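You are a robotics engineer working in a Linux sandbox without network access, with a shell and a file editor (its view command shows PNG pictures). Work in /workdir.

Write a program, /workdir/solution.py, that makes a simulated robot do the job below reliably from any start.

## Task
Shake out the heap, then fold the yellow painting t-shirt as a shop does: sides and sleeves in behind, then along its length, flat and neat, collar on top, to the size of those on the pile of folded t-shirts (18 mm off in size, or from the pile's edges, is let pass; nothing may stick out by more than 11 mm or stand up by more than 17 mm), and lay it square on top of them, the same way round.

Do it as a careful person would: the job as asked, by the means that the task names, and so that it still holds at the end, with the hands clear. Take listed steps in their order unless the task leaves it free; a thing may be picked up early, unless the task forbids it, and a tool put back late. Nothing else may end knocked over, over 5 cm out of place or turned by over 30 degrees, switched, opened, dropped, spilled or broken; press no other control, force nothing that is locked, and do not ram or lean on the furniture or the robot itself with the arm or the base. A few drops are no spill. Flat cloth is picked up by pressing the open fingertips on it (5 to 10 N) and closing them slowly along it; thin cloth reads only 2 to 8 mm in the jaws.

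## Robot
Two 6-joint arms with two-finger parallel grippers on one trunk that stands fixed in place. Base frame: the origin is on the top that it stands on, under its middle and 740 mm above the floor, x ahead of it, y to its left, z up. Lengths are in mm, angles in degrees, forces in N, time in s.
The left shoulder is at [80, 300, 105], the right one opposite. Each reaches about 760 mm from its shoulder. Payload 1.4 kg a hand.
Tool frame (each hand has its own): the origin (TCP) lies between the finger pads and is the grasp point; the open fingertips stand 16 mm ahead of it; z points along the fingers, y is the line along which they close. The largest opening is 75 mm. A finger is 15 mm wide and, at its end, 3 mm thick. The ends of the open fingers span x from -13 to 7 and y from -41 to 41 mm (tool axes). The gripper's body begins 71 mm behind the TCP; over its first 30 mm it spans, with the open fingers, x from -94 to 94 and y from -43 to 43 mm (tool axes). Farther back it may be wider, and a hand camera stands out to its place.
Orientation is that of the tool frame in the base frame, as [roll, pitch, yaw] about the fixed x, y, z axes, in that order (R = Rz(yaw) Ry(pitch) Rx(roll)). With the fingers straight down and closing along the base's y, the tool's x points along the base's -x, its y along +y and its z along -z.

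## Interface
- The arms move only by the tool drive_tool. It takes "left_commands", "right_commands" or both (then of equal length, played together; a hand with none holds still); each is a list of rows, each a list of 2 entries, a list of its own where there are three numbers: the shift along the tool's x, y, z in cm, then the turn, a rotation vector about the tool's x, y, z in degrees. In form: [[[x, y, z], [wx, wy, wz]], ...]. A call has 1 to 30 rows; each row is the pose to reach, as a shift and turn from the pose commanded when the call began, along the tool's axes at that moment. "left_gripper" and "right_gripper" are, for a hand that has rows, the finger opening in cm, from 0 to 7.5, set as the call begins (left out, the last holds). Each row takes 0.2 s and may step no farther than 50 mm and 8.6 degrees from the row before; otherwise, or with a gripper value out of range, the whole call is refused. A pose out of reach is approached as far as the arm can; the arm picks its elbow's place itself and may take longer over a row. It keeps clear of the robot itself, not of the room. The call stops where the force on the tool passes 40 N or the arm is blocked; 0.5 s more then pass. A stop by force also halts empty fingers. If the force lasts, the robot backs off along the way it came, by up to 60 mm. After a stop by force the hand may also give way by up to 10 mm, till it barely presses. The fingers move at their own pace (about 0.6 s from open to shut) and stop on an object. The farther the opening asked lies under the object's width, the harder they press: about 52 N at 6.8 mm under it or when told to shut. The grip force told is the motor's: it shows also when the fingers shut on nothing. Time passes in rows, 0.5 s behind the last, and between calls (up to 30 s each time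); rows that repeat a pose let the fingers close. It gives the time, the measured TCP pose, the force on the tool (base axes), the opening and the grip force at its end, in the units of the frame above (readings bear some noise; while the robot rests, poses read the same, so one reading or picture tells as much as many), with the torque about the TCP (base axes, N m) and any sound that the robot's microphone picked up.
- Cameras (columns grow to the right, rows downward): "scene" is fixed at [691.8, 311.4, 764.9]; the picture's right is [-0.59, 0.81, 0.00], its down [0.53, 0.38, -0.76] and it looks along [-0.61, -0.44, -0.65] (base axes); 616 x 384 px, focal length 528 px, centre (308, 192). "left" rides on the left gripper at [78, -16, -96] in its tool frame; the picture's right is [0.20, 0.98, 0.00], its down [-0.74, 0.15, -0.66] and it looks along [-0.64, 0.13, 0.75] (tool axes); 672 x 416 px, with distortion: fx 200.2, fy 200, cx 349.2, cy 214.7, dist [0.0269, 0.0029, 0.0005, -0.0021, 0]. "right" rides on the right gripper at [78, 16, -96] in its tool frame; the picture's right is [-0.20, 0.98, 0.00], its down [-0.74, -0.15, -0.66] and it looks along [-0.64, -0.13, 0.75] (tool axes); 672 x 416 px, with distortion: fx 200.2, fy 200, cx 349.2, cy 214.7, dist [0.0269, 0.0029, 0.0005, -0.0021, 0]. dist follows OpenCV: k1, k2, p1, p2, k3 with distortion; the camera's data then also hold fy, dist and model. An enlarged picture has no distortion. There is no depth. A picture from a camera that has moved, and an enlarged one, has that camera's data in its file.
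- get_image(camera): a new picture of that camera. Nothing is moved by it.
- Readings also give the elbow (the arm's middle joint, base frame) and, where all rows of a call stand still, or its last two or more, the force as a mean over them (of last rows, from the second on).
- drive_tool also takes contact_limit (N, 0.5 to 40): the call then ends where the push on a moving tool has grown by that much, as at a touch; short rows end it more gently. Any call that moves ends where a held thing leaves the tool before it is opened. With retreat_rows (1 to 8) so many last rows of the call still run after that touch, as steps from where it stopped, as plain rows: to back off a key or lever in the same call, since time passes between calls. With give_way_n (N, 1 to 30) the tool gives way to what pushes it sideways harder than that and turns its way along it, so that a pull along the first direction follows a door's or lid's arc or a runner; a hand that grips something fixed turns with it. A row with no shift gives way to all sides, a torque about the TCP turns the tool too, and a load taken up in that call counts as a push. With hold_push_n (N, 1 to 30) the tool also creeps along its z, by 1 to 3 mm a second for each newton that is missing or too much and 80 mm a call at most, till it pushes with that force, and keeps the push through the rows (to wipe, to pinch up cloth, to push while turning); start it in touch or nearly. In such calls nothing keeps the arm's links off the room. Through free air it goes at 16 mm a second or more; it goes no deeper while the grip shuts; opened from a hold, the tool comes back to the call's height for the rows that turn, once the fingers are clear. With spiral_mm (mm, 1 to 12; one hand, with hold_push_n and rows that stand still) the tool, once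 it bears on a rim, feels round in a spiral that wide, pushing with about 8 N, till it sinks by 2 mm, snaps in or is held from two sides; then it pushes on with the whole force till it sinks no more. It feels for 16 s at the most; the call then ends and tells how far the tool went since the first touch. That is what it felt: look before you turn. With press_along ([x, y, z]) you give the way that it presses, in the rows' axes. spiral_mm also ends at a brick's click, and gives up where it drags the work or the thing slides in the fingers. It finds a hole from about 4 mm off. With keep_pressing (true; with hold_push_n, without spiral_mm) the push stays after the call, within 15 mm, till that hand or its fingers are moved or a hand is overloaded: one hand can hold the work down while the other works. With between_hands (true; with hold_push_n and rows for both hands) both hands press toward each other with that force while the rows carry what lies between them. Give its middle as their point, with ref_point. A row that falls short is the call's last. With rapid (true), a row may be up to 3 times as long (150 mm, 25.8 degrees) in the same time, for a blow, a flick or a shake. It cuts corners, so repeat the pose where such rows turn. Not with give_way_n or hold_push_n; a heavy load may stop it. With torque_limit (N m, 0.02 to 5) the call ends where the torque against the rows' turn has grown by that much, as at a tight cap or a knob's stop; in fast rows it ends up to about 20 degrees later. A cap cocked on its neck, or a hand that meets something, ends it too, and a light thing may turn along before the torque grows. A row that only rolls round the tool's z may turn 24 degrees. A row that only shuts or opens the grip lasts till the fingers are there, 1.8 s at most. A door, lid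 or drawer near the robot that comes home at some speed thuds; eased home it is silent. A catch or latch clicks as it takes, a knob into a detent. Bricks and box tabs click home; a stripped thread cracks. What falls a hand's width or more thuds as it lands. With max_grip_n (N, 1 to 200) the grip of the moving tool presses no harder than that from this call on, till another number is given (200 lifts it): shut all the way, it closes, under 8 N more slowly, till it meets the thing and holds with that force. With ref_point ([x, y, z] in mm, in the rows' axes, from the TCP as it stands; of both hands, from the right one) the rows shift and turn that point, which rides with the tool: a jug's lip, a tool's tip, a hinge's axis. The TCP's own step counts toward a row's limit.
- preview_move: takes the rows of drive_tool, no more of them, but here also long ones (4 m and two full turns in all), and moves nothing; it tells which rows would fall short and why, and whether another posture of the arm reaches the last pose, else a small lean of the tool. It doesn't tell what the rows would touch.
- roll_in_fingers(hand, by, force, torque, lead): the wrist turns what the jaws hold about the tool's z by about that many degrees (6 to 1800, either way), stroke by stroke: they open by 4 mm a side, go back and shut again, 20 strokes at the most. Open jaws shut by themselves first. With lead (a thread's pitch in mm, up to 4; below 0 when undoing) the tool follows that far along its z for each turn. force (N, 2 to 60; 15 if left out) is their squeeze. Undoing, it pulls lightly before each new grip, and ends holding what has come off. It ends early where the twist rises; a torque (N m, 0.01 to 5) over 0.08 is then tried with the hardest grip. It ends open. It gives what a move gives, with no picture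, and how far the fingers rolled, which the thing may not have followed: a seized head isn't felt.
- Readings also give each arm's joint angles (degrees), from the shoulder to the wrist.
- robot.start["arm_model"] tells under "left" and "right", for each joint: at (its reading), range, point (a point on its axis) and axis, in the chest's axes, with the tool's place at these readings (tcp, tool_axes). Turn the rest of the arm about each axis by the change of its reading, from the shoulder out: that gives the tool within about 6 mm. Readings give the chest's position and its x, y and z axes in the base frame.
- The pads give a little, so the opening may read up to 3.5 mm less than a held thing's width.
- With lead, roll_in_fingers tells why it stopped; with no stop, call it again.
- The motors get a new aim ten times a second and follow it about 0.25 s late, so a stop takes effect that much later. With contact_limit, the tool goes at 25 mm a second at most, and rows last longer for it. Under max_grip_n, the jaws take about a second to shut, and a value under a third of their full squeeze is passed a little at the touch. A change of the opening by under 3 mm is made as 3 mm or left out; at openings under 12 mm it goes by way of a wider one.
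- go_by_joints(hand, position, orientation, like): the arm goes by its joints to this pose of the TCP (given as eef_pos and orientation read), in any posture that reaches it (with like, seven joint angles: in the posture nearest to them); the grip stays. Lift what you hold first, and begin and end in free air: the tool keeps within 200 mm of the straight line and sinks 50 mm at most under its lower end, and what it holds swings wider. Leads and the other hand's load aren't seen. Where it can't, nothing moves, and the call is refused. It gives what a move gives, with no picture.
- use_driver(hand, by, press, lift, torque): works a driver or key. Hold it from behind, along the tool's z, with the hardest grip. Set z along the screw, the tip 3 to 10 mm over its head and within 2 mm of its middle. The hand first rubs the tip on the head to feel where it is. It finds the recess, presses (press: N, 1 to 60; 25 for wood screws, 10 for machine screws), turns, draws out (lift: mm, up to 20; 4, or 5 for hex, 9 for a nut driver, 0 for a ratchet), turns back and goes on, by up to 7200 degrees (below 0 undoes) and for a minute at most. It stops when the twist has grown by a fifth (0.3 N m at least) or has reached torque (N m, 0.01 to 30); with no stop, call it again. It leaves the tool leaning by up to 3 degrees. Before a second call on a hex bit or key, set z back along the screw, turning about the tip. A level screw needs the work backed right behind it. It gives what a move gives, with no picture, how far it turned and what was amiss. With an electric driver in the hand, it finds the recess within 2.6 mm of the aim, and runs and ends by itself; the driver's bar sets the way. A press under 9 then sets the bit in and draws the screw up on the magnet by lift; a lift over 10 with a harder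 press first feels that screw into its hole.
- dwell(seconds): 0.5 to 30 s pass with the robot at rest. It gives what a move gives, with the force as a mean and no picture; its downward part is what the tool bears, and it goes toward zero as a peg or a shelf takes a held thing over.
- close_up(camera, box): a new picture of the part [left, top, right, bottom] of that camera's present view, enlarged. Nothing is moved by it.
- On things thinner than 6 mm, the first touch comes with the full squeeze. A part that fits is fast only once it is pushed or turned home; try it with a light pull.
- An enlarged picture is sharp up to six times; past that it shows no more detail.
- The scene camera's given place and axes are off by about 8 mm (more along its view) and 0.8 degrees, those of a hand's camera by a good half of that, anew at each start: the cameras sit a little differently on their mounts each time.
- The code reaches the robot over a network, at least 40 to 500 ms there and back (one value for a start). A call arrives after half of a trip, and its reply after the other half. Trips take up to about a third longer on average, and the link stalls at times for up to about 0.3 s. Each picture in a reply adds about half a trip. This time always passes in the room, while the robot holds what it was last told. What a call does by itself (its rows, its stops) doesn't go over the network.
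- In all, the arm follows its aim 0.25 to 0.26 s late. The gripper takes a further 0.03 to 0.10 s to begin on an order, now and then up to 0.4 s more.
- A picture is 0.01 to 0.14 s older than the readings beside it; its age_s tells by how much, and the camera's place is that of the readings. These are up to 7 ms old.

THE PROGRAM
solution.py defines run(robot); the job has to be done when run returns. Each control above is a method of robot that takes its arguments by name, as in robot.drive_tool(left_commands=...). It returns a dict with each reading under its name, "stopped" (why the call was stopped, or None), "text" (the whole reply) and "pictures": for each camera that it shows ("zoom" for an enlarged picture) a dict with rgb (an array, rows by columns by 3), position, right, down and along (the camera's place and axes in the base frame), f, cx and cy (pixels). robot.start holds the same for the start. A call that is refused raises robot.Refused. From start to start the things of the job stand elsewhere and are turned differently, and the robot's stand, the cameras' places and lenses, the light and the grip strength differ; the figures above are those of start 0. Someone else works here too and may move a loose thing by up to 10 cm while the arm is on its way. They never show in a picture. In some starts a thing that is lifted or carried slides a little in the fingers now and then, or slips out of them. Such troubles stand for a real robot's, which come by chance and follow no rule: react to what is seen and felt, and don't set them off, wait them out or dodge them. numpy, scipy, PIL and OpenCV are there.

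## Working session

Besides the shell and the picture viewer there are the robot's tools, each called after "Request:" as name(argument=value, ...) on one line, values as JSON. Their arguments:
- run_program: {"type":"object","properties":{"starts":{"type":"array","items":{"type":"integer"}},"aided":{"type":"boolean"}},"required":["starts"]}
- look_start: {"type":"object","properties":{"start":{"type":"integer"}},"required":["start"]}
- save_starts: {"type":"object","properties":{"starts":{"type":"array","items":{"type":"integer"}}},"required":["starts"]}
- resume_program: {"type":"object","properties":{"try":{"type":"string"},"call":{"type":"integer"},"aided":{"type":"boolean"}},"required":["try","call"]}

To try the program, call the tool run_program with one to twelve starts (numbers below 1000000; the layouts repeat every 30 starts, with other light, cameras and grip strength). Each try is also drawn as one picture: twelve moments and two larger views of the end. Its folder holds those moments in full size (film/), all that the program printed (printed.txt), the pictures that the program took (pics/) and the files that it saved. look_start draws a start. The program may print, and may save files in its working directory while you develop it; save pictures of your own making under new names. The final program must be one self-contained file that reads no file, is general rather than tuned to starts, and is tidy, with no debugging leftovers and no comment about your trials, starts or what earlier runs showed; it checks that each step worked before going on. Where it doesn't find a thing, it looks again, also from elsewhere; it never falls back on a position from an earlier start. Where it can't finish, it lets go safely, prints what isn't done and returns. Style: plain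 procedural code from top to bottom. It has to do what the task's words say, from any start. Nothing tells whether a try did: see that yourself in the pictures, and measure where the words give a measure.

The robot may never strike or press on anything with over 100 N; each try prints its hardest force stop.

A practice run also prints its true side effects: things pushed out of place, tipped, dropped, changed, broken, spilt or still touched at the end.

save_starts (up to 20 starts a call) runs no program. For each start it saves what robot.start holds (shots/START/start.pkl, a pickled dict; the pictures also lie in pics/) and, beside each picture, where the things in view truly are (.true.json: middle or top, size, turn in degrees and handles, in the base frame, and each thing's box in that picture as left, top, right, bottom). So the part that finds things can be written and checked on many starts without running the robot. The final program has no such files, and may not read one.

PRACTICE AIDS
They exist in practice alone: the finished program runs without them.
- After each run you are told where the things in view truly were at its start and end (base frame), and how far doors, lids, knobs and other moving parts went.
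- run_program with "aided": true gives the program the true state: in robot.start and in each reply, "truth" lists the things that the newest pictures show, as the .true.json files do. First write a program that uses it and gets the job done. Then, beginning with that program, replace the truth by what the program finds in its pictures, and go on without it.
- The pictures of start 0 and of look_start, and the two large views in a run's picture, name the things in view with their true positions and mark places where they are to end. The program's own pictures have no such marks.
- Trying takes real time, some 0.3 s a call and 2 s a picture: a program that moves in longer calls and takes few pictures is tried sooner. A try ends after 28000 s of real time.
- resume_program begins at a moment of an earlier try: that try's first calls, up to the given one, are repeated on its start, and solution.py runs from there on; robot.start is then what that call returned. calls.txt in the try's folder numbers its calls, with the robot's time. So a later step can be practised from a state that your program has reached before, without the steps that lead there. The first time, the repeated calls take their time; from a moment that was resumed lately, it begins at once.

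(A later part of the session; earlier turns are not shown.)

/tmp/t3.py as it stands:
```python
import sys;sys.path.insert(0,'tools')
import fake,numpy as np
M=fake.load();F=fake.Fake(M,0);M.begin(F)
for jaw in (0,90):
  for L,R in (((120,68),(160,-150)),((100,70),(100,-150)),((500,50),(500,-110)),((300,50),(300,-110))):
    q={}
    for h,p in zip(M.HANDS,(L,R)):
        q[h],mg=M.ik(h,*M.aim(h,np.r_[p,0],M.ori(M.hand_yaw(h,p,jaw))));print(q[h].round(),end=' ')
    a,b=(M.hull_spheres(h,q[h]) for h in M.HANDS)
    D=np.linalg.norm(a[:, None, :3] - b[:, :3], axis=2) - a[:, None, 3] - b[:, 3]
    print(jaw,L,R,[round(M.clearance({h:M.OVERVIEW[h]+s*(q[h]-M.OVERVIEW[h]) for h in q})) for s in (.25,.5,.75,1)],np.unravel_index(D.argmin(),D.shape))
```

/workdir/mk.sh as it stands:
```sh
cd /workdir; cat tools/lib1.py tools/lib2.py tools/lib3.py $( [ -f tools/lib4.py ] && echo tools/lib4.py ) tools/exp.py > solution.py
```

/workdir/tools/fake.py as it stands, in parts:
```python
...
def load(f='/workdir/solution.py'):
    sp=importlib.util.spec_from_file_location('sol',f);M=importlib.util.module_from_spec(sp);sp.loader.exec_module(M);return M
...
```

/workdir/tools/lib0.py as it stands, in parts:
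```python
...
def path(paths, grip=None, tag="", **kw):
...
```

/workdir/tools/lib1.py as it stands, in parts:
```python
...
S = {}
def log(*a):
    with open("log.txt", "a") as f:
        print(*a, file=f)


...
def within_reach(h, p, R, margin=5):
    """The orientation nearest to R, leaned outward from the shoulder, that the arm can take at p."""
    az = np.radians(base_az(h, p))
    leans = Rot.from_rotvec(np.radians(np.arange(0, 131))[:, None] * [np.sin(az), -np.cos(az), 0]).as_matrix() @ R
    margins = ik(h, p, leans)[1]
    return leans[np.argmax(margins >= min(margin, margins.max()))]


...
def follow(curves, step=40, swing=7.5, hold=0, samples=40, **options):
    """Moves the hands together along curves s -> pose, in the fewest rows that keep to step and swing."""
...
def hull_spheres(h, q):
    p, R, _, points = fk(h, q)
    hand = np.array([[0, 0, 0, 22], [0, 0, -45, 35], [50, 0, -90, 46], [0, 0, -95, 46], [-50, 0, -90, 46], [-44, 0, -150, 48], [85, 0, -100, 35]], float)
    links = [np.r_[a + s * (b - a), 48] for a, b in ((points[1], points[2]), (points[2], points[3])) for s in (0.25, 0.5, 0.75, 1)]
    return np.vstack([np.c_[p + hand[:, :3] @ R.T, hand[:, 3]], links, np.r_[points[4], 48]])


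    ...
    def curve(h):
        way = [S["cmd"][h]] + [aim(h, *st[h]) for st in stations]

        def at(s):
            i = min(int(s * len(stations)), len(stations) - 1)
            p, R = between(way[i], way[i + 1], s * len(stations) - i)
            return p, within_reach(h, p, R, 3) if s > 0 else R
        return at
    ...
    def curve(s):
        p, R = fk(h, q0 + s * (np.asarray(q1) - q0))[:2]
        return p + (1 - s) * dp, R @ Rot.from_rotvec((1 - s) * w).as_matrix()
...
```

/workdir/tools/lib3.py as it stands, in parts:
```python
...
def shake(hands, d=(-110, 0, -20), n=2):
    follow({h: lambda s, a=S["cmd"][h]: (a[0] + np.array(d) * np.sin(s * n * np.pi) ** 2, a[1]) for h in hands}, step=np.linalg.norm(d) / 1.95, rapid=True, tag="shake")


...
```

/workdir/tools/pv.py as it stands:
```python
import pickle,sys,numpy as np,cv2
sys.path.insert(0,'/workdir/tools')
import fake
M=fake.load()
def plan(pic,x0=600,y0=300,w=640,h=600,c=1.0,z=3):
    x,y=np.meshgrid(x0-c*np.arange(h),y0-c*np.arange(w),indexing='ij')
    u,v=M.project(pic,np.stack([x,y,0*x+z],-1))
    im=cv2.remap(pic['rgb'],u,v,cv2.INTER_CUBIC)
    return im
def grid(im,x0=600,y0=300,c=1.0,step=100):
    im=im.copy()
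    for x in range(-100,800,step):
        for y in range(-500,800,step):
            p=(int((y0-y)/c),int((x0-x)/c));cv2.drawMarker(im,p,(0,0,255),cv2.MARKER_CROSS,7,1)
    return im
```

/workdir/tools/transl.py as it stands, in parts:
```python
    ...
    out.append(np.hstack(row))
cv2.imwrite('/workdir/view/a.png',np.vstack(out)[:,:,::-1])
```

```bash
cd /workdir; sed -i 's/links, np.r_\[points\[4\], 48\]\])/links, np.r_[p + R @ S["arm"][h]["wrist"], 50]])/' tools/lib1.py; sh mk.sh; python /tmp/t3.py;  PK=/workdir/runs/008_start10 python tools/fake.py 10 11 9 | tail; grep -E "option|lay|half" /tmp/f_start10/log.txt | cut -c1-200 | head -30
```

```text
[ 78.   8. 122.  51.  90. -12.] [ 63.  -5. 136.  51.  90. -27.] 0 (120, 68) (160, -150) [144, 81, 24, 31] (np.int64(4), np.int64(4))
[ 82.   7. 123.  51.  90.  -8.] [ 78. -10. 139.  51.  90. -12.] 0 (100, 70) (100, -150) [126, 55, 3, 26] (np.int64(4), np.int64(4))
[ 34.  63.  34.  78.  90. -56.] [ 28.  59.  42.  79.  90. -62.] 0 (500, 50) (500, -110) [213, 204, 102, -26] (np.int64(4), np.int64(4))
[ 51.  28.  95.  57.  90. -39.] [ 44.  19. 108.  53.  90. -46.] 0 (300, 50) (300, -110) [182, 144, 52, -33] (np.int64(4), np.int64(4))
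[ 66.   2. 128.  50.  90.  66.] [ 46.  -8. 138.  51.  90.  46.] 90 (120, 68) (160, -150) [136, 51, 47, 119] (np.int64(15), np.int64(15))
[ 70.   0. 130.  50.  90.  70.] [ 61. -17. 144.  53.  90.  61.] 90 (100, 70) (100, -150) [120, 29, 29, 117] (np.int64(15), np.int64(15))
[27. 61. 36. 73. 90. 27.] [21. 63. 33. 81. 90. 21.] 90 (500, 50) (500, -110) [191, 136, 104, 79] (np.int64(2), np.int64(2))
[41. 27. 96. 57. 90. 41.] [ 34.  20. 106.  54.  90.  34.] 90 (300, 50) (300, -110) [165, 92, 62, 59] (np.int64(15), np.int64(15))
   reach right [ 256. -226.  486.] 4 [ 62. -18.  51.  89. 130. -62.]
   reach right [ 256. -226.  486.] 4 [ 62. -18.  51.  89. 130. -62.]
   reach right [ 256. -218.  486.] 4 [ 63. -17.  50.  89. 130. -61.]
   reach right [ 256. -218.  486.] 4 [ 63. -17.  50.  89. 130. -61.]
   reach right [ 256. -218.  486.] 4 [ 63. -17.  50.  89. 130. -61.]
   reach right [ 256. -218.  486.] 4 [ 63. -17.  50.  89. 130. -61.]
11 clock 120.40000000000002
   reach right [ 255. -217.  485.] 8 [ 67. -15.  48.  93. 138. -57.]
   reach right [ 255. -217.  485.] 8 [ 67. -15.  48.  93. 138. -57.]
9 clock 118.20000000000002
option far [184. -28.] [314. 170.] 73
half 181.51205741492277
lay t=30.4/1 | l [167 142  21] e[0 0 0]/0 tilt34 F[-1  0  1] o4.0 g0 | r [ 167 -222   21] e[0 0 0]/0 tilt35 F[0 1 1] o4.0 g0 c255 
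option hem [220. 197.] [ 205. -140.] 117
half 188.66263772927158
lay t=56.0/1 | l [173 149  22] e[0 0 0]/0 tilt27 F[-1  0  1] o4.0 g0 | r [ 171 -229   21] e[0 0 0]/0 tilt35 F[0 1 1] o4.0 g0 c186 
option shoulders [ 150. -150.] [108.  68.] 8
half 179.3675154596817
lay t=85.0/1 | l [165 139  21] e[0 0 0]/0 tilt35 F[-1  0  1] o4.0 g0 | r [ 165 -219   21] e[0 0 0]/0 tilt35 F[0 1 1] o4.0 g0 c166 
option shoulders [ 150. -150.] [108.  68.] 8
half 179.36751545968167
lay t=114.4/1 | l [165 139  21] e[0 0 0]/0 tilt35 F[-1  0  1] o4.0 g0 | r [ 165 -219   21] e[0 0 0]/0 tilt35 F[0 1 1] o4.0 g0 c166 
```

```bash
cd /workdir; python - <<'E'
s=open('tools/lib3.py').read()
a=s.index('    follow({h: lambda s, a=S["cmd"][h]: (a[0] + np.array(d)');b=s.index('def lag')
s=s[:a]+'''    def curve(h, p0, R0):
        def at(s):
            p = p0 + np.array(d) * np.sin(s * n * np.pi) ** 2
            return p, within_reach(h, p, R0, 3)
        return at
    follow({h: curve(h, *S["cmd"][h]) for h in hands}, step=np.linalg.norm(d) / 1.95, swing=22, rapid=True, tag="shake")


'''+s[b:]
open('tools/lib3.py','w').write(s)
E
sh mk.sh; PK=/workdir/runs/008_start10 python tools/fake.py 10 11 9 | tail
```

```text
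10 clock 120.40000000000002
11 clock 120.40000000000002
9 clock 118.20000000000002
```

Request:
run_program(starts=[0,1,2,3,4,5,6,7,8,9,10,11], aided=true)

```text
start 0: the program ran to its end; ended at 215 s after 106 calls; force stops 0; side effects: none; picture: runs/009_start0/film.png
truly, at the start (base frame, mm): yellow painting t-shirt middle [245.0, 61.0, 35.0], its own corners (two of the hem, then the upper outer ends) [[250.0, 142.0, 2.0], [268.0, 66.0, 1.0], [147.0, 44.0, 1.0], [318.0, 122.0, 3.0]], the middle of its top edge [192.0, -30.0, 2.0], 17% lying open; folded red t-shirt middle [357.0, 412.0, 31.0], turned 97.0 degrees; folded blue t-shirt middle [345.0, 401.0, 10.0], turned 95.0 degrees
truly, at the end (base frame, mm): yellow painting t-shirt middle [352.0, 5.0, 9.0], its own corners (two of the hem, then the upper outer ends) [[336.0, 9.0, 9.0], [220.0, -228.0, 22.0], [567.0, -149.0, 3.0], [372.0, 194.0, 11.0]], the middle of its top edge [460.0, 73.0, 2.0], 64% lying open

start 1: the program ran to its end; ended at 187 s after 106 calls; force stops 0; side effects: none; picture: runs/009_start1/film.png
truly, at the start (base frame, mm): yellow painting t-shirt middle [225.0, 79.0, 35.0], its own corners (two of the hem, then the upper outer ends) [[220.0, -2.0, 2.0], [202.0, 74.0, 1.0], [323.0, 96.0, 1.0], [152.0, 18.0, 3.0]], the middle of its top edge [278.0, 170.0, 2.0], 17% lying open; folded red t-shirt middle [322.0, 417.0, 31.0], turned 98.0 degrees; folded blue t-shirt middle [310.0, 406.0, 10.0], turned 95.0 degrees
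truly, at the end (base frame, mm): yellow painting t-shirt middle [336.0, -70.0, 22.0], its own corners (two of the hem, then the upper outer ends) [[273.0, -90.0, 27.0], [332.0, 139.0, 18.0], [300.0, -146.0, 28.0], [349.0, -247.0, 5.0]], the middle of its top edge [269.0, -66.0, 4.0], 29% lying open

start 2: the program ran to its end; ended at 185 s after 109 calls; force stops 0; side effects: none; picture: runs/009_start2/film.png
truly, at the start (base frame, mm): yellow painting t-shirt middle [245.0, 61.0, 35.0], its own corners (two of the hem, then the upper outer ends) [[250.0, 142.0, 2.0], [268.0, 66.0, 1.0], [147.0, 44.0, 1.0], [318.0, 122.0, 3.0]], the middle of its top edge [192.0, -30.0, 2.0], 17% lying open; folded red t-shirt middle [346.0, 387.0, 31.0], turned 86.0 degrees; folded blue t-shirt middle [337.0, 388.0, 10.0], turned 83.0 degrees
truly, at the end (base frame, mm): yellow painting t-shirt middle [394.0, -47.0, 3.0], its own corners (two of the hem, then the upper outer ends) [[170.0, 135.0, 3.0], [153.0, -211.0, 9.0], [515.0, -293.0, 8.0], [545.0, 120.0, 1.0]], the middle of its top edge [574.0, -51.0, -61.0], 83% lying open

start 3: the program ran to its end; ended at 92 s after 61 calls; force stops 0; side effects: none; picture: runs/009_start3/film.png
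truly, at the start (base frame, mm): yellow painting t-shirt middle [225.0, 79.0, 35.0], its own corners (two of the hem, then the upper outer ends) [[220.0, -2.0, 2.0], [202.0, 74.0, 1.0], [323.0, 96.0, 1.0], [152.0, 18.0, 3.0]], the middle of its top edge [278.0, 170.0, 2.0], 17% lying open; folded red t-shirt middle [324.0, 383.0, 31.0], turned 83.0 degrees; folded blue t-shirt middle [315.0, 387.0, 10.0], turned 80.0 degrees
truly, at the end (base frame, mm): yellow painting t-shirt middle [225.0, 79.0, 35.0], its own corners (two of the hem, then the upper outer ends) [[220.0, -2.0, 2.0], [202.0, 74.0, 1.0], [323.0, 96.0, 1.0], [152.0, 18.0, 3.0]], the middle of its top edge [278.0, 170.0, 2.0], 17% lying open; folded red t-shirt middle [324.0, 383.0, 31.0], turned 83.0 degrees

start 4: the program ran to its end; ended at 202 s after 112 calls; force stops 6, the hardest at 68 N; side effects: none; picture: runs/009_start4/film.png
truly, at the start (base frame, mm): yellow painting t-shirt middle [225.0, 79.0, 35.0], its own corners (two of the hem, then the upper outer ends) [[220.0, -2.0, 2.0], [202.0, 74.0, 1.0], [323.0, 96.0, 1.0], [152.0, 18.0, 3.0]], the middle of its top edge [278.0, 170.0, 2.0], 17% lying open; folded red t-shirt middle [377.0, 358.0, 31.0], turned 81.0 degrees; folded blue t-shirt middle [368.0, 362.0, 10.0], turned 79.0 degrees
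truly, at the end (base frame, mm): yellow painting t-shirt middle [372.0, -11.0, 6.0], its own corners (two of the hem, then the upper outer ends) [[190.0, -176.0, 4.0], [192.0, 74.0, 8.0], [494.0, 195.0, 9.0], [529.0, -215.0, 7.0]], the middle of its top edge [563.0, 42.0, -1.0], 77% lying open; folded red t-shirt middle [377.0, 358.0, 31.0], turned 81.0 degrees

start 5: the program ran to its end; ended at 217 s after 107 calls; force stops 5, the hardest at 40 N; side effects: none; picture: runs/009_start5/film.png
truly, at the start (base frame, mm): yellow painting t-shirt middle [225.0, 79.0, 35.0], its own corners (two of the hem, then the upper outer ends) [[220.0, -2.0, 2.0], [202.0, 74.0, 1.0], [323.0, 96.0, 1.0], [152.0, 18.0, 3.0]], the middle of its top edge [278.0, 170.0, 2.0], 17% lying open; folded red t-shirt middle [380.0, 424.0, 31.0], turned 89.0 degrees; folded blue t-shirt middle [371.0, 422.0, 10.0], turned 86.0 degrees
truly, at the end (base frame, mm): yellow painting t-shirt middle [342.0, -85.0, 19.0], its own corners (two of the hem, then the upper outer ends) [[286.0, -100.0, 31.0], [287.0, 115.0, 17.0], [293.0, -93.0, 1.0], [433.0, -233.0, 6.0]], the middle of its top edge [277.0, -180.0, 2.0], 31% lying open

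start 6: the program ran to its end; ended at 91 s after 52 calls; force stops 0; side effects: none; picture: runs/009_start6/film.png
truly, at the start (base frame, mm): yellow painting t-shirt middle [225.0, 79.0, 35.0], its own corners (two of the hem, then the upper outer ends) [[220.0, -2.0, 2.0], [202.0, 74.0, 1.0], [323.0, 96.0, 1.0], [152.0, 18.0, 3.0]], the middle of its top edge [278.0, 170.0, 2.0], 17% lying open; folded red t-shirt middle [323.0, 410.0, 31.0], turned 82.0 degrees; folded blue t-shirt middle [314.0, 414.0, 10.0], turned 79.0 degrees
truly, at the end (base frame, mm): yellow painting t-shirt middle [364.0, -121.0, 19.0], its own corners (two of the hem, then the upper outer ends) [[313.0, -124.0, 2.0], [342.0, 17.0, 2.0], [360.0, 68.0, 1.0], [331.0, -247.0, 5.0]], the middle of its top edge [336.0, -61.0, 21.0], 26% lying open

start 7: the program ran to its end; ended at 182 s after 107 calls; force stops 0; side effects: none; picture: runs/009_start7/film.png
truly, at the start (base frame, mm): yellow painting t-shirt middle [245.0, 61.0, 35.0], its own corners (two of the hem, then the upper outer ends) [[250.0, 142.0, 2.0], [268.0, 66.0, 1.0], [147.0, 44.0, 1.0], [318.0, 122.0, 3.0]], the middle of its top edge [192.0, -30.0, 2.0], 17% lying open; folded red t-shirt middle [367.0, 352.0, 31.0], turned 87.0 degrees; folded blue t-shirt middle [358.0, 352.0, 10.0], turned 84.0 degrees
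truly, at the end (base frame, mm): yellow painting t-shirt middle [356.0, -38.0, 5.0], its own corners (two of the hem, then the upper outer ends) [[181.0, 108.0, 2.0], [168.0, -179.0, 1.0], [497.0, -144.0, 13.0], [446.0, 195.0, 1.0]], the middle of its top edge [576.0, -50.0, -4.0], 79% lying open; folded red t-shirt middle [367.0, 352.0, 31.0], turned 87.0 degrees; folded blue t-shirt middle [358.0, 352.0, 10.0], turned 84.0 degrees

start 8: the program ran to its end; ended at 171 s after 105 calls; force stops 0; side effects: none; picture: runs/009_start8/film.png
truly, at the start (base frame, mm): yellow painting t-shirt middle [225.0, 79.0, 35.0], its own corners (two of the hem, then the upper outer ends) [[220.0, -2.0, 2.0], [202.0, 74.0, 1.0], [323.0, 96.0, 1.0], [152.0, 18.0, 3.0]], the middle of its top edge [278.0, 170.0, 2.0], 17% lying open; folded red t-shirt middle [331.0, 463.0, 31.0], turned 91.0 degrees; folded blue t-shirt middle [322.0, 458.0, 10.0], turned 89.0 degrees
truly, at the end (base frame, mm): yellow painting t-shirt middle [304.0, -76.0, 6.0], its own corners (two of the hem, then the upper outer ends) [[138.0, -182.0, 23.0], [148.0, 118.0, 16.0], [474.0, 140.0, 12.0], [325.0, -244.0, 1.0]], the middle of its top edge [510.0, -118.0, 2.0], 77% lying open

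start 9: the program ran to its end; ended at 56 s after 44 calls; force stops 0; side effects: none; picture: runs/009_start9/film.png
truly, at the start (base frame, mm): yellow painting t-shirt middle [225.0, 79.0, 35.0], its own corners (two of the hem, then the upper outer ends) [[220.0, -2.0, 2.0], [202.0, 74.0, 1.0], [323.0, 96.0, 1.0], [152.0, 18.0, 3.0]], the middle of its top edge [278.0, 170.0, 2.0], 17% lying open; folded red t-shirt middle [368.0, 426.0, 31.0], turned 94.0 degrees; folded blue t-shirt middle [357.0, 419.0, 10.0], turned 92.0 degrees
truly, at the end (base frame, mm): yellow painting t-shirt middle [225.0, 79.0, 35.0], its own corners (two of the hem, then the upper outer ends) [[220.0, -2.0, 2.0], [202.0, 74.0, 1.0], [323.0, 96.0, 1.0], [152.0, 18.0, 3.0]], the middle of its top edge [278.0, 170.0, 2.0], 17% lying open

start 10: the program ran to its end; ended at 189 s after 107 calls; force stops 4, the hardest at 40 N; side effects: none; picture: runs/009_start10/film.png
truly, at the start (base frame, mm): yellow painting t-shirt middle [245.0, 61.0, 35.0], its own corners (two of the hem, then the upper outer ends) [[250.0, 142.0, 2.0], [268.0, 66.0, 1.0], [147.0, 44.0, 1.0], [318.0, 122.0, 3.0]], the middle of its top edge [192.0, -30.0, 2.0], 17% lying open; folded red t-shirt middle [310.0, 400.0, 31.0], turned 100.0 degrees; folded blue t-shirt middle [298.0, 388.0, 10.0], turned 97.0 degrees
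truly, at the end (base frame, mm): yellow painting t-shirt middle [389.0, -53.0, 3.0], its own corners (two of the hem, then the upper outer ends) [[143.0, 116.0, 2.0], [177.0, -198.0, 11.0], [542.0, -224.0, 1.0], [536.0, 149.0, 4.0]], the middle of its top edge [570.0, -57.0, -52.0], 83% lying open; folded red t-shirt middle [310.0, 400.0, 31.0], turned 100.0 degrees

start 11: the program ran to its end; ended at 207 s after 102 calls; force stops 5, the hardest at 46 N; side effects: none; picture: runs/009_start11/film.png
truly, at the start (base frame, mm): yellow painting t-shirt middle [225.0, 79.0, 35.0], its own corners (two of the hem, then the upper outer ends) [[220.0, -2.0, 2.0], [202.0, 74.0, 1.0], [323.0, 96.0, 1.0], [152.0, 18.0, 3.0]], the middle of its top edge [278.0, 170.0, 2.0], 17% lying open; folded red t-shirt middle [336.0, 338.0, 31.0], turned 88.0 degrees; folded blue t-shirt middle [327.0, 337.0, 10.0], turned 86.0 degrees
truly, at the end (base frame, mm): yellow painting t-shirt middle [312.0, -78.0, 18.0], its own corners (two of the hem, then the upper outer ends) [[360.0, -5.0, 5.0], [250.0, 56.0, 14.0], [383.0, 82.0, 1.0], [314.0, -285.0, 27.0]], the middle of its top edge [284.0, -119.0, 34.0], 31% lying open; folded red t-shirt middle [336.0, 339.0, 31.0], turned 88.0 degrees
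```

```bash
cd /workdir; cat > tools/sheet.py <<'E'
"""sheet.py run [starts] : one row of plan views per start"""
import sys,glob,cv2,numpy as np,os
run=sys.argv[1];W=int(os.environ.get('W',200));first=int(os.environ.get('F',0));last=int(os.environ.get('L',99))
ds=sorted(glob.glob(f'/workdir/runs/{run}_start*'),key=lambda d:int(d.split('start')[-1].split('_')[0]))
if sys.argv[2:]: ds=[d for d in ds if d.split('start')[-1].split('_')[0] in sys.argv[2:]]
rows=[]
for d in ds:
    fs=sorted(glob.glob(d+'/[0-9][0-9]_*.png'));fs=fs[first:last]
    r=[]
    for f in fs:
        im=cv2.imread(f);im=cv2.resize(im,(W,int(W*.825)),interpolation=cv2.INTER_AREA)
        cv2.putText(im,d.split('start')[-1]+' '+os.path.basename(f)[:-4],(2,11),0,.4,(0,0,0),3);cv2.putText(im,d.split('start')[-1]+' '+os.path.basename(f)[:-4],(2,11),0,.4,(255,255,255),1);r.append(im)
    rows.append(r)
if os.environ.get('C'):
    c=int(os.environ['C']);a=sum(rows,[]);rows=[a[i:i+c] for i in range(0,len(a),c)]
n=max(map(len,rows));z=np.zeros((int(W*.825),W,3),np.uint8)
cv2.imwrite('/workdir/view/a.png',np.vstack([np.hstack(r+[z]*(n-len(r))) for r in rows if r]))
E
F=1 W=190 python tools/sheet.py 009 0 1 2 4 5 6 7 8 10 11; cut -c1-260 runs/009_start3/log.txt | head -24; grep -h -E "STOP" -B1 runs/009_start4/log.txt | cut -c1-330 | head -12
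```

```text
{'depth': -9, 'opening': 30, 'kind': (22, 90)}
calib t=2.2/2 | l [441 340 354] e[ 0  3 -3]/0 tilt45 F[-2  0 -3] o75.0 g0 | r [ 442 -345  352] e[-1  2 -1]/0 tilt45 F[ 1 -1  0] o75.0 g0 c496 
calib t=5.4/8 | l [416 300 326] e[0 0 0]/0 tilt45 F[2 0 2] o75.0 g0 | r [ 414 -301  326] e[1 1 0]/0 tilt45 F[0 0 1] o75.0 g0 c501 
calib t=8.9/13 | l [337 159 426] e[-1  1  1]/0 tilt56 F[3 2 3] o75.0 g0 | r [ 350 -160  394] e[ 0 -1  0]/0 tilt50 F[2 0 4] o75.0 g0 c253 
offsets left [-0.4  4.3 -0.7  4.1 -0.1 -0.2]
offsets right [-0.4 -0.8 -0.9  3.3 -0.2  0.2]
overview t=11.3/17 c253 
VIEW 1 heap area 0.13
   T [[220, -2, 2], [202, 74, 1], [323, 96, 1], [152, 18, 3]] [278, 170, 2] 0.17 127.0
option far [162. -20.] [232. 210.] 22
over t=15.2/24 | l [240 184 112] e[ -2   5 -11]/9 tilt6 F[ 2 -3  1] o30.0 g0 | r [173   0 104] e[-2  0 -2]/0 tilt1 F[-1 -1  0] o30.2 g0 c29 
      left hand out of reach, approached as far as the arm can: row 10 (row 10: the arm would meet the other arm; short by 12.0 mm and 9.0 degrees)
off t=16.5/25 | l [238 183 182] e[2 1 1]/0 tilt9 F[ 0  2 -2] o30.0 g0 | r [171  -3 172] e[0 1 1]/0 tilt7 F[ 0 -1 -2] o30.2 g0 c46 
overview t=19.6/28 | l [337 157 426] e[-1  2  0]/0 tilt56 F[-1  1 -2] o75.0 g0 | r [ 350 -162  392] e[-1  1  2]/1 tilt51 F[ 0  0 -1] o74.8 g0 c254 
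VIEW 2 one area 0.13
   T [[220, -2, 2], [202, 74, 1], [323, 96, 1], [152, 18, 3]] [278, 170, 2] 0.17 127.0
option far [162. -22.] [230. 210.] 26
over t=23.5/33 | l [239 176 116] e[ -2  14 -15]/13 tilt7 F[1 1 0] o30.2 g0 | r [167   2 103] e[ 3 -3 -2]/1 tilt1 F[-2 -4 -2] o29.7 g0 c31 
      left hand out of reach, approached as far as the arm can: row 10 (row 10: the arm would meet the other arm; short by 19.0 mm and 13.0 degrees)
aside t=25.2/35 | l [380 154 326] e[ 3 -4  0]/0 tilt45 F[-4  1 -5] o75.0 g0 c90 
up t=28.5/39 | r [308  55 506] e[2 2 4]/1 tilt84 F[-1 -2 -5] o29.7 g0 c67 
shake t=30.9/42 | r [304  55 512] e[ 6  2 -2]/1 tilt85 F[-1 -2 -4] o29.7 g0 c68 
lay t=34.8/45 | r [ 323 -279   28] e[-3 -1 -2]/1 tilt1 F[0 0 0] o29.7 g0 c346 
open t=35.8/46 | r [ 323 -280   28] e[-3  0 -2]/1 tilt1 F[0 0 1] o29.7 g0 c347 
over t=13.2/22 | l [289 175 100] e[1 1 1]/0 tilt4 F[-1  0  2] o30.2 g0 | r [169  -1 105] e[ 1 -2 -4]/1 tilt2 F[1 1 2] o30.4 g0 c118 
press t=14.8/34 | l [286 174  19] e[  3   2 -12]/1 tilt4 F[-1  0  3] o30.2 g0 | r [166   0  22] e[  4  -2 -15]/2 tilt1 F[-1 -4 10] o30.2 g0 c117 STOP stopped in row 4 (right hand): the force on the tool passed its limit at 43 N (the readings are from after the stop); the commanded pose is now the measured one
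--
      stops so far: 1, the hardest at 43 N
press t=43.6/243 | l [261 106  21] e[  2   1 -14]/1 tilt4 F[-2  2  1] o29.9 g0 | r [179 -78  25] e[  1   0 -18]/0 tilt3 F[-1 -1  5] o30.2 g0 c35 STOP stopped in row 4 (right hand): the force on the tool passed its limit at 49 N (the readings are from after the stop); the commanded pose is now the measured one
--
      stops so far: 2, the hardest at 49 N
press t=74.1/459 | l [463  68  21] e[  3  -1 -14]/1 tilt3 F[ 4 -3  4] o30.4 g0 | r [ 480 -201   21] e[  0   0 -14]/0 tilt3 F[-5 -2  0] o30.2 g0 c98 STOP stopped in row 4 (right hand): the force on the tool passed its limit at 40 N (the readings are from after the stop); the commanded pose is now the measured one
--
      stops so far: 3, the hardest at 49 N
press t=105.3/610 | l [248  93  17] e[ -2  -1 -10]/1 tilt3 F[-1  2  1] o29.9 g0 | r [ 257 -168   19] e[ -2  -3 -12]/1 tilt2 F[ 0 -2  2] o29.9 g0 c86 STOP stopped in row 4 (right hand): the force on the tool passed its limit at 40 N (the readings are from after the stop); the commanded pose is now the measured one
--
```

View /workdir/view/a.png

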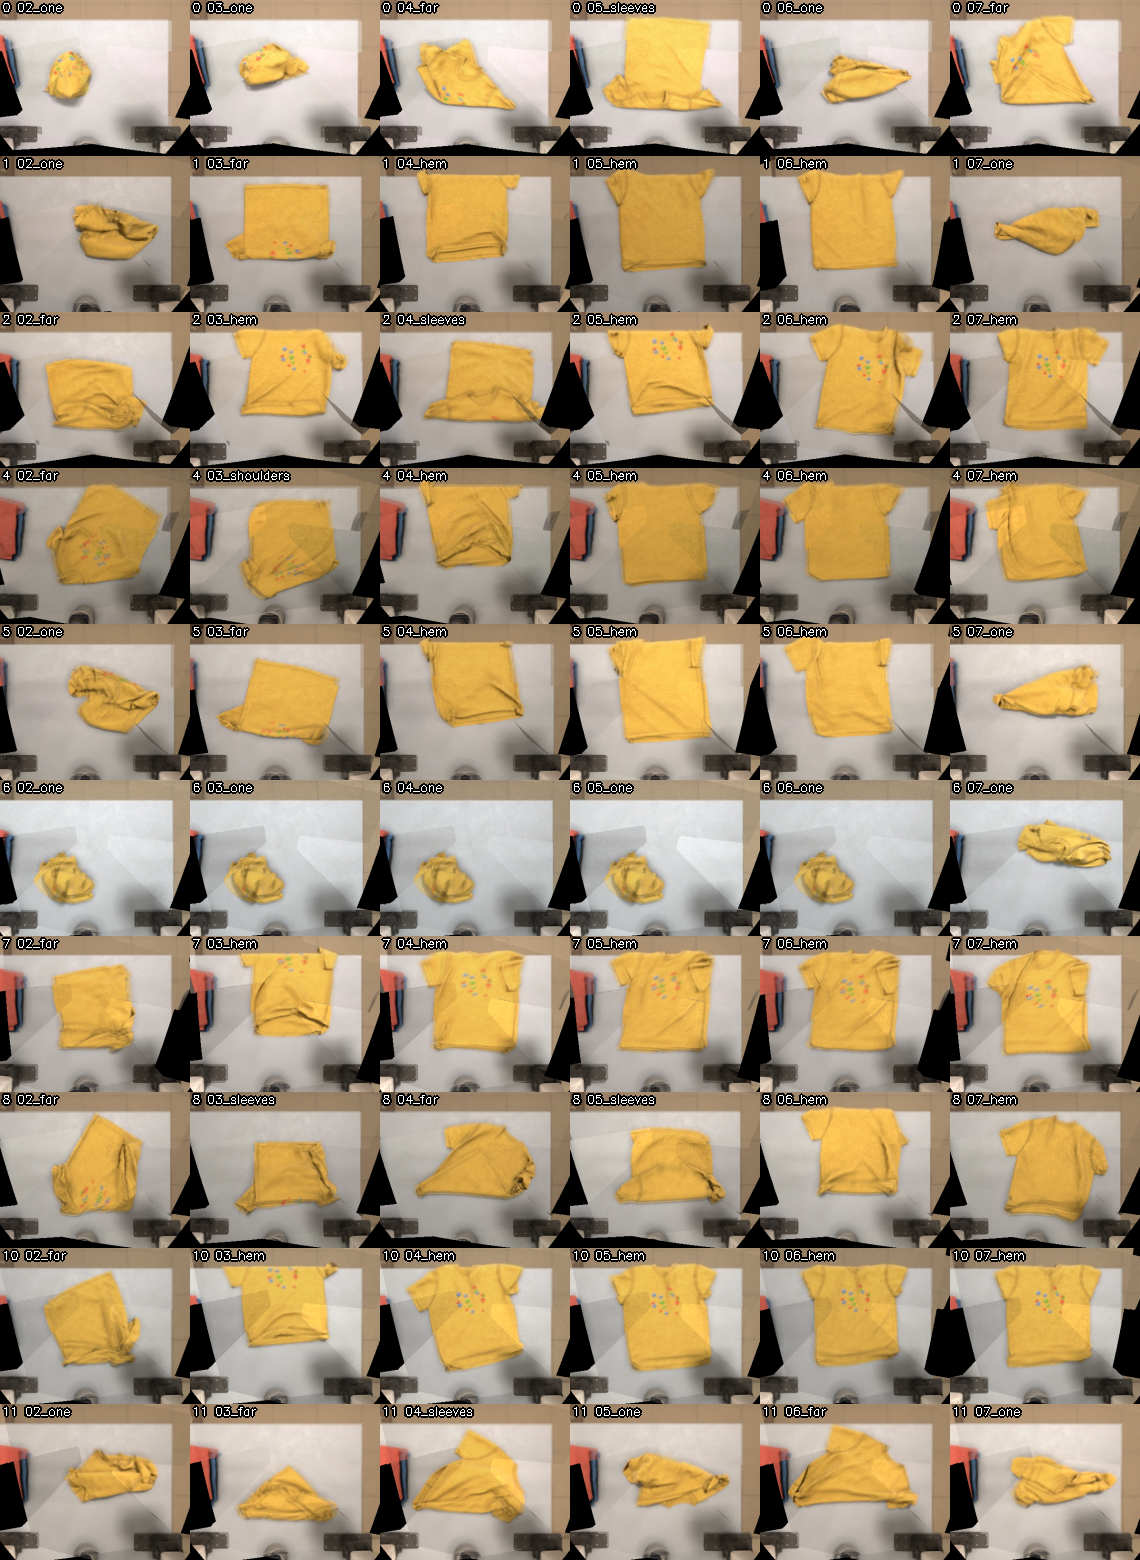

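```bash
cd /workdir; cat > tools/pstat.py <<'E'
import sys,re,glob
for d in sorted(glob.glob(f'/workdir/runs/{sys.argv[1]}_start*'),key=lambda d:int(d.split('start')[-1])):
    L=open(d+'/log.txt').read().splitlines();print(d.split('/')[-1],L[0]);out=[]
    pr={};t0=0
    for l in L:
        m=re.match(r'(\w+) t=([\d.]+)',l)
        if not m: continue
        hs={x[0]:x for x in re.findall(r'\| ([lr]) \[ *(-?\d+) +(-?\d+) +(-?\d+)\] e\[ *(-?\d+) +(-?\d+) +(-?\d+)\]/\d+ tilt\d+ F\[ *(-?\d+) +(-?\d+) +(-?\d+)\] o([\d.]+) g(\d+)',l)}
        t=float(m[2])
        if m[1]=='press': pr={h:f'{h} z{x[3]} e{x[6]} F{x[9]}' for h,x in hs.items()};st='!' if 'STOP' in l else ''
        elif pr and m[1]=='shut':
            pr={h:pr[h]+(f' o{hs[h][10]} g{hs[h][11]}' if h in hs else '') for h in pr};dt=t-t0;lost={}
        elif pr and m[1] in('open','off','aside'):
            out.append('  %s%.1fs '%(st,dt)+' | '.join(pr[h]+' '+lost.get(h,'') for h in pr));pr={}
        elif pr:
            for h,x in hs.items():
                if h in pr and float(x[10])<.9 and h not in lost: lost[h]='LOST@'+m[1]
        t0=t
    print('\n'.join(out))
E
python tools/pstat.py 009; grep -h -B1 "other arm" runs/009_start{6,9,0}/log.txt | grep -o " c-\?[0-9]* " | sort | uniq -c
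```

```text
009_start0 {'depth': -3, 'opening': 30, 'kind': (22, 90)}
  5.8s r z23 e-10 F26 o3.3 g17 
  5.9s l z23 e-10 F28 o7.5 g27 
  5.8s l z21 e-8 F19 o5.1 g12  | r z17 e-4 F12 o4.2 g17 
  5.8s l z21 e-8 F19 o4.4 g17  | r z18 e-5 F23 o4.0 g52 
  1.6s l z18 e-5 F13 o0.0 g40 LOST@lift | r z18 e-6 F5 o1.8 g30 
  5.9s l z22 e-9 F26 o3.1 g26  | r z18 e-5 F16 o4.2 g17 
009_start1 {'depth': -3, 'opening': 30, 'kind': (14, 0)}
  1.0s l z16 e-3 F15 o0.0 g45 LOST@lift | r z18 e-5 F15 o4.2 g58 
  1.0s l z19 e-6 F13 o3.2 g60  | r z20 e-8 F23 o3.0 g59 
  5.6s l z18 e-5 F10 o3.2 g24  | r z16 e-3 F4 o2.2 g11 
  5.7s l z19 e-6 F18 o3.2 g22  | r z20 e-7 F19 o3.2 g10 
  5.7s l z19 e-6 F24 o3.4 g59  | r z16 e-3 F9 o2.8 g14 
  1.8s l z19 e-6 F20 o3.6 g59  | r z19 e-6 F22 o1.6 g59 LOST@lay
009_start2 {'depth': -3, 'opening': 30, 'kind': (24, 0)}
  5.7s l z19 e-6 F13 o5.1 g37  | r z18 e-5 F20 o3.1 g22 
  5.6s l z17 e-4 F11 o2.7 g5  | r z19 e-6 F17 o4.3 g31 
  5.6s l z18 e-5 F4 o2.3 g17  | r z18 e-5 F13 o3.9 g14 
  5.6s l z18 e-5 F8 o2.3 g8  | r z17 e-4 F13 o4.3 g15 
  5.6s l z20 e-7 F21 o3.5 g12  | r z18 e-5 F16 o3.9 g11 
  5.6s l z19 e-6 F24 o3.1 g14  | r z17 e-4 F20 o3.5 g17 
009_start3 {'depth': -9, 'opening': 30, 'kind': (22, 90)}
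  1.2s l z94 e-86 F1 o0.0 g43  | r z73 e-66 F2 o0.0 g42 
009_start4 {'depth': -9, 'opening': 30, 'kind': (14, 0)}
  !2.0s l z19 e-12 F3 o1.7 g59  | r z22 e-15 F10 o4.1 g59 
  !1.9s l z21 e-14 F1 o4.3 g37  | r z25 e-18 F5 o4.1 g59 
  !5.7s l z21 e-14 F4 o2.6 g24  | r z21 e-14 F0 o2.6 g12 
  !5.7s l z17 e-10 F1 o2.6 g18  | r z19 e-12 F2 o3.5 g15 
  !5.7s l z19 e-12 F2 o3.5 g14  | r z23 e-16 F6 o3.2 g12 
  !5.7s l z20 e-13 F4 o3.8 g23  | r z24 e-17 F4 o3.2 g59 
009_start5 {'depth': -9, 'opening': 30, 'kind': (24, 0)}
  !2.0s l z18 e-11 F2 o0.0 g46 LOST@lift | r z23 e-16 F3 o4.5 g59 
  5.8s l z19 e-12 F20 o3.3 g15  | r z15 e-8 F27 o3.9 g59 
  !5.9s l z20 e-13 F4 o3.3 g21  | r z19 e-12 F2 o2.1 g12 
  !5.9s l z23 e-16 F3 o2.1 g57  | r z19 e-12 F4 o3.0 g13 
  !5.8s l z22 e-15 F2 o2.7 g20  | r z19 e-12 F3 o1.8 g20 
  !5.9s l z23 e-16 F3 o2.4 g10  | r z19 e-12 F3 o2.4 g9 
009_start6 {'depth': -3, 'opening': 42, 'kind': (22, 90)}
  5.9s l z16 e-3 F12 o0.0 g41 LOST@lift | r z22 e-9 F23 o7.0 g29 
009_start7 {'depth': -3, 'opening': 42, 'kind': (14, 0)}
  1.6s l z17 e-4 F18 o2.7 g52  | r z20 e-7 F26 o4.9 g35 
  5.6s l z18 e-5 F9 o2.7 g52  | r z17 e-4 F9 o4.2 g8 
  5.6s l z18 e-5 F16 o4.6 g15  | r z18 e-5 F24 o4.2 g52 
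  5.6s l z17 e-4 F22 o4.6 g18  | r z16 e-3 F22 o4.6 g52 
  5.6s l z18 e-6 F14 o4.9 g8  | r z16 e-3 F21 o6.5 g13 
  2.0s l z18 e-5 F23 o3.0 g52  | r z17 e-4 F16 o4.6 g52 
009_start8 {'depth': -3, 'opening': 42, 'kind': (24, 0)}
  5.6s l z20 e-7 F21 o6.4 g14  | r z21 e-8 F19 o4.2 g57 
  5.6s l z21 e-8 F23 o6.4 g20  | r z18 e-5 F23 o6.6 g18 
  5.6s l z20 e-7 F13 o3.5 g10  | r z20 e-7 F26 o7.5 g25 
  5.6s l z20 e-8 F12 o4.8 g11  | r z17 e-4 F21 o5.9 g18 
  1.9s l z20 e-7 F11 o3.5 g58  | r z18 e-5 F11 o4.0 g57 
  5.6s l z20 e-7 F19 o4.6 g57  | r z17 e-4 F20 o5.3 g8 
009_start9 {'depth': -9, 'opening': 42, 'kind': (22, 90)}

009_start10 {'depth': -9, 'opening': 42, 'kind': (14, 0)}
  1.6s l z15 e-8 F28 o3.9 g50  | r z17 e-10 F26 o4.5 g50 
  5.6s l z17 e-10 F19 o5.3 g10  | r z18 e-11 F12 o4.3 g9 
  !5.6s l z20 e-12 F2 o3.6 g7  | r z18 e-11 F6 o5.2 g9 
  !5.7s l z21 e-14 F1 o3.8 g50  | r z20 e-14 F4 o5.1 g13 
  !5.7s l z20 e-13 F3 o4.4 g8  | r z18 e-11 F-1 o4.3 g50 
  !1.7s l z20 e-13 F1 o2.9 g50  | r z17 e-10 F1 o4.4 g50 
009_start11 {'depth': -9, 'opening': 42, 'kind': (24, 0)}
  !1.8s l z17 e-10 F8 o0.0 g44 LOST@lift | r z23 e-16 F6 o5.0 g38 
  5.9s l z20 e-13 F25 o4.7 g16  | r z18 e-11 F25 o5.3 g57 
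  !5.9s l z26 e-19 F5 o4.0 g14  | r z27 e-20 F10 o3.7 g38 
  !5.9s l z23 e-17 F2 o0.0 g39 LOST@lift | r z20 e-13 F5 o4.7 g12 
  !5.9s l z20 e-13 F1 o3.7 g17  | r z21 e-14 F4 o4.3 g57 
  !5.9s l z22 e-16 F3 o1.2 g0 LOST@lift | r z22 e-15 F4 o4.7 g36 
      2  c19 
      1  c20 
      1  c25 
      1  c27 
      1  c36 
      1  c39 
      1  c43 
      1  c55 
      1  c57 
      1  c59 
```

```bash
cd /workdir; cat > /tmp/t4.py <<'E'
import sys,glob;sys.path.insert(0,'tools')
from pv import *
ims=[]
for s in (10,7,2,4):
    fs=sorted(glob.glob(f'runs/009_start{s}/*zoom.pkl'))
    a=[plan(pickle.load(open(f,'rb')),x0=640,y0=280,w=640,h=540) for f in fs]
    im=a[0].copy();im[:,:320]=a[1][:,:320]
    ims.append(grid(im,640,280))
cv2.imwrite('view/a.png',np.vstack([np.hstack(ims[:2]),np.hstack(ims[2:])])[:,:,::-1])
E
python /tmp/t4.py; grep -h "^   T" runs/009_start{10,7,2,4,1}/log.txt | awk '$(NF-1)>0.78'; sed -n '/VIEW 5/,/VIEW 6/p' runs/009_start10/log.txt | cut -c1-200
```

```text
   T [[138, 74, 25], [206, -214, 24], [550, -215, 4], [472, 237, 10]] [567, 0, -42] 0.86 31.0
   T [[141, 92, 22], [161, -210, 22], [537, -213, 1], [515, 167, 4]] [569, -36, -43] 0.84 25.0
   T [[153, 112, 11], [187, -190, 20], [551, -218, 1], [538, 162, 4]] [568, -41, -63] 0.81 29.0
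   T [[143, 116, 2], [177, -198, 11], [542, -224, 1], [536, 149, 4]] [570, -57, -52] 0.83 28.0
   T [[165, 99, 15], [168, -171, 15], [515, -148, 12], [529, 175, 7]] [568, -81, -40] 0.81 28.0
   T [[158, 133, 2], [171, -168, 19], [509, -141, 14], [532, 174, 8]] [570, -92, -45] 0.82 31.0
   T [[201, 125, 6], [171, -156, 9], [500, -130, 11], [508, 177, 3]] [573, -78, -33] 0.79 36.0
   T [[181, 108, 2], [168, -179, 1], [497, -144, 13], [446, 195, 1]] [576, -50, -4] 0.79 28.0
   T [[169, 127, 2], [142, -184, 23], [479, -306, 8], [536, 139, 11]] [574, -124, -38] 0.84 52.0
   T [[170, 135, 3], [153, -211, 9], [515, -293, 8], [545, 120, 1]] [574, -51, -61] 0.83 26.0
   T [[160, -218, 12], [150, 105, 4], [514, 176, 23], [543, -258, 11]] [577, 3, -43] 0.89 27.0
   T [[166, -178, 2], [177, 118, 8], [505, 251, 11], [539, -236, 9]] [575, 16, -39] 0.86 24.0
   T [[176, -198, 14], [160, 125, 13], [541, 174, 14], [558, -226, 9]] [572, -2, -61] 0.84 26.0
   T [[177, -209, 2], [162, 116, 6], [550, 165, 15], [562, -226, -9]] [577, -16, -65] 0.83 21.0
VIEW 5 hem area 0.85
   T [[141, 92, 22], [161, -210, 22], [537, -213, 1], [515, 167, 4]] [569, -36, -43] 0.84 25.0
option shoulders [556.  78.] [ 566. -146.] None
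option hem [141.  92.] [ 161. -210.] 83
over t=133.4/753 | l [150  77 102] e[ 2 -1 -1]/0 tilt1 F[0 0 1] o42.0 g0 | r [ 166 -200  102] e[ 2 -2 -1]/0 tilt3 F[ 0 -2 -2] o41.9 g0 c111 
      stops so far: 2, the hardest at 40 N
press t=134.9/759 | l [153  76  20] e[ -1   0 -13]/1 tilt1 F[-1  0  3] o42.0 g0 | r [ 168 -201   18] e[ -1   0 -11]/0 tilt3 F[ 0  0 -1] o41.9 g0 c112 STOP stopped in row 4 (left hand): the force on th
      stops so far: 3, the hardest at 40 N stopped in row 4 (left hand): the force on the tool passed its limit at 40 N (the readings are from after the stop); the commanded pose is now the measured o
shut t=140.6/798 | l [155  74  20] e[-1  2  0]/0 tilt1 F[ 0 -1  3] o4.4 g8 | r [ 169 -200   18] e[-1 -2  0]/1 tilt4 F[-2 -1  2] o4.3 g50 c109 
      stops so far: 3, the hardest at 40 N
lift t=141.6/806 | l [153  74  74] e[-1  2  2]/0 tilt2 F[ 1  0 -2] o4.2 g8 | r [ 168 -200   76] e[-1 -2  0]/1 tilt6 F[ 1 -1 -2] o4.3 g50 c111 
      stops so far: 3, the hardest at 40 N
up t=144.2/824 | l [370  98 387] e[ 0 -1  4]/1 tilt47 F[0 1 0] o4.2 g8 | r [ 369 -176  387] e[0 1 4]/1 tilt45 F[2 1 5] o4.2 g50 c156 
      stops so far: 3, the hardest at 40 N
stretch t=145.2/830 | l [370 116 387] e[-1  3  3]/1 tilt47 F[ 2 -3  4] o4.2 g8 | r [ 370 -194  387] e[-1 -3  4]/2 tilt45 F[1 3 3] o4.2 g50 c186 
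      stops so far: 3, the hardest at 40 N
stretch t=146.2/836 | l [371 127 390] e[-2 13  1]/4 tilt47 F[ 0 -7  2] o4.2 g7 | r [ 371 -208  390] e[ -2 -11   1]/4 tilt46 F[1 3 4] o4.2 g50 c212 
      stops so far: 3, the hardest at 40 N
half 168.12324976560893
high t=147.6/844 | l [368 125 501] e[-2 10  3]/3 tilt70 F[-2 -3 -5] o4.2 g7 | r [ 367 -205  502] e[-1 -8  4]/3 tilt66 F[ 0  2 -6] o4.2 g50 c223 
      stops so far: 3, the hardest at 40 N
shake t=149.8/859 | l [369 126 501] e[-3 10  3]/3 tilt70 F[-1 -3 -2] o4.2 g8 | r [ 368 -206  505] e[-3 -7  1]/3 tilt67 F[-2  3 -3] o4.2 g50 c225 
      stops so far: 3, the hardest at 40 N
lay t=154.4/892 | l [159 114  22] e[-3 14 -1]/3 tilt36 F[ 3 -1  2] o4.2 g8 | r [ 193 -196   37] e[-36 -12 -16]/4 tilt33 F[ 1  2 -2] o4.0 g50 c133 
      right hand out of reach, approached as far as the arm can: row 19 (row 19: the arm would meet the robot's body; short by 40.0 mm and 1.0 degrees) stops so far: 3, the hardest at 40 N
open t=155.8/901 | l [166 117  28] e[-10  12 -11]/5 tilt39 F[-1 -6 13] o41.3 g0 | r [ 192 -207   38] e[-35  -1 -21]/1 tilt33 F[ 0  0 -1] o42.0 g0 c141 
      right hand out of reach, approached as far as the arm can: row 1 (row 1: the arm would meet the robot's body; short by 22.0 mm and 2.0 degrees) stops so far: 3, the hardest at 40 N
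off t=157.0/907 | l [153 142  86] e[  7 -14   9]/6 tilt16 F[ 0  2 -2] o42.2 g0 | r [ 160 -209   95] e[0 1 0]/1 tilt19 F[ 1 -1 -2] o42.0 g0 c153 
      stops so far: 3, the hardest at 40 N
overview t=160.5/911 | l [359 156 401] e[-23   4  25]/7 tilt50 F[-1 -1 -4] o75.0 g0 | r [ 350 -162  395] e[-1  1 -1]/1 tilt51 F[ 0  0 -1] o75.0 g0 c241 
      stops so far: 3, the hardest at 40 N
VIEW 6 hem area 0.80
```

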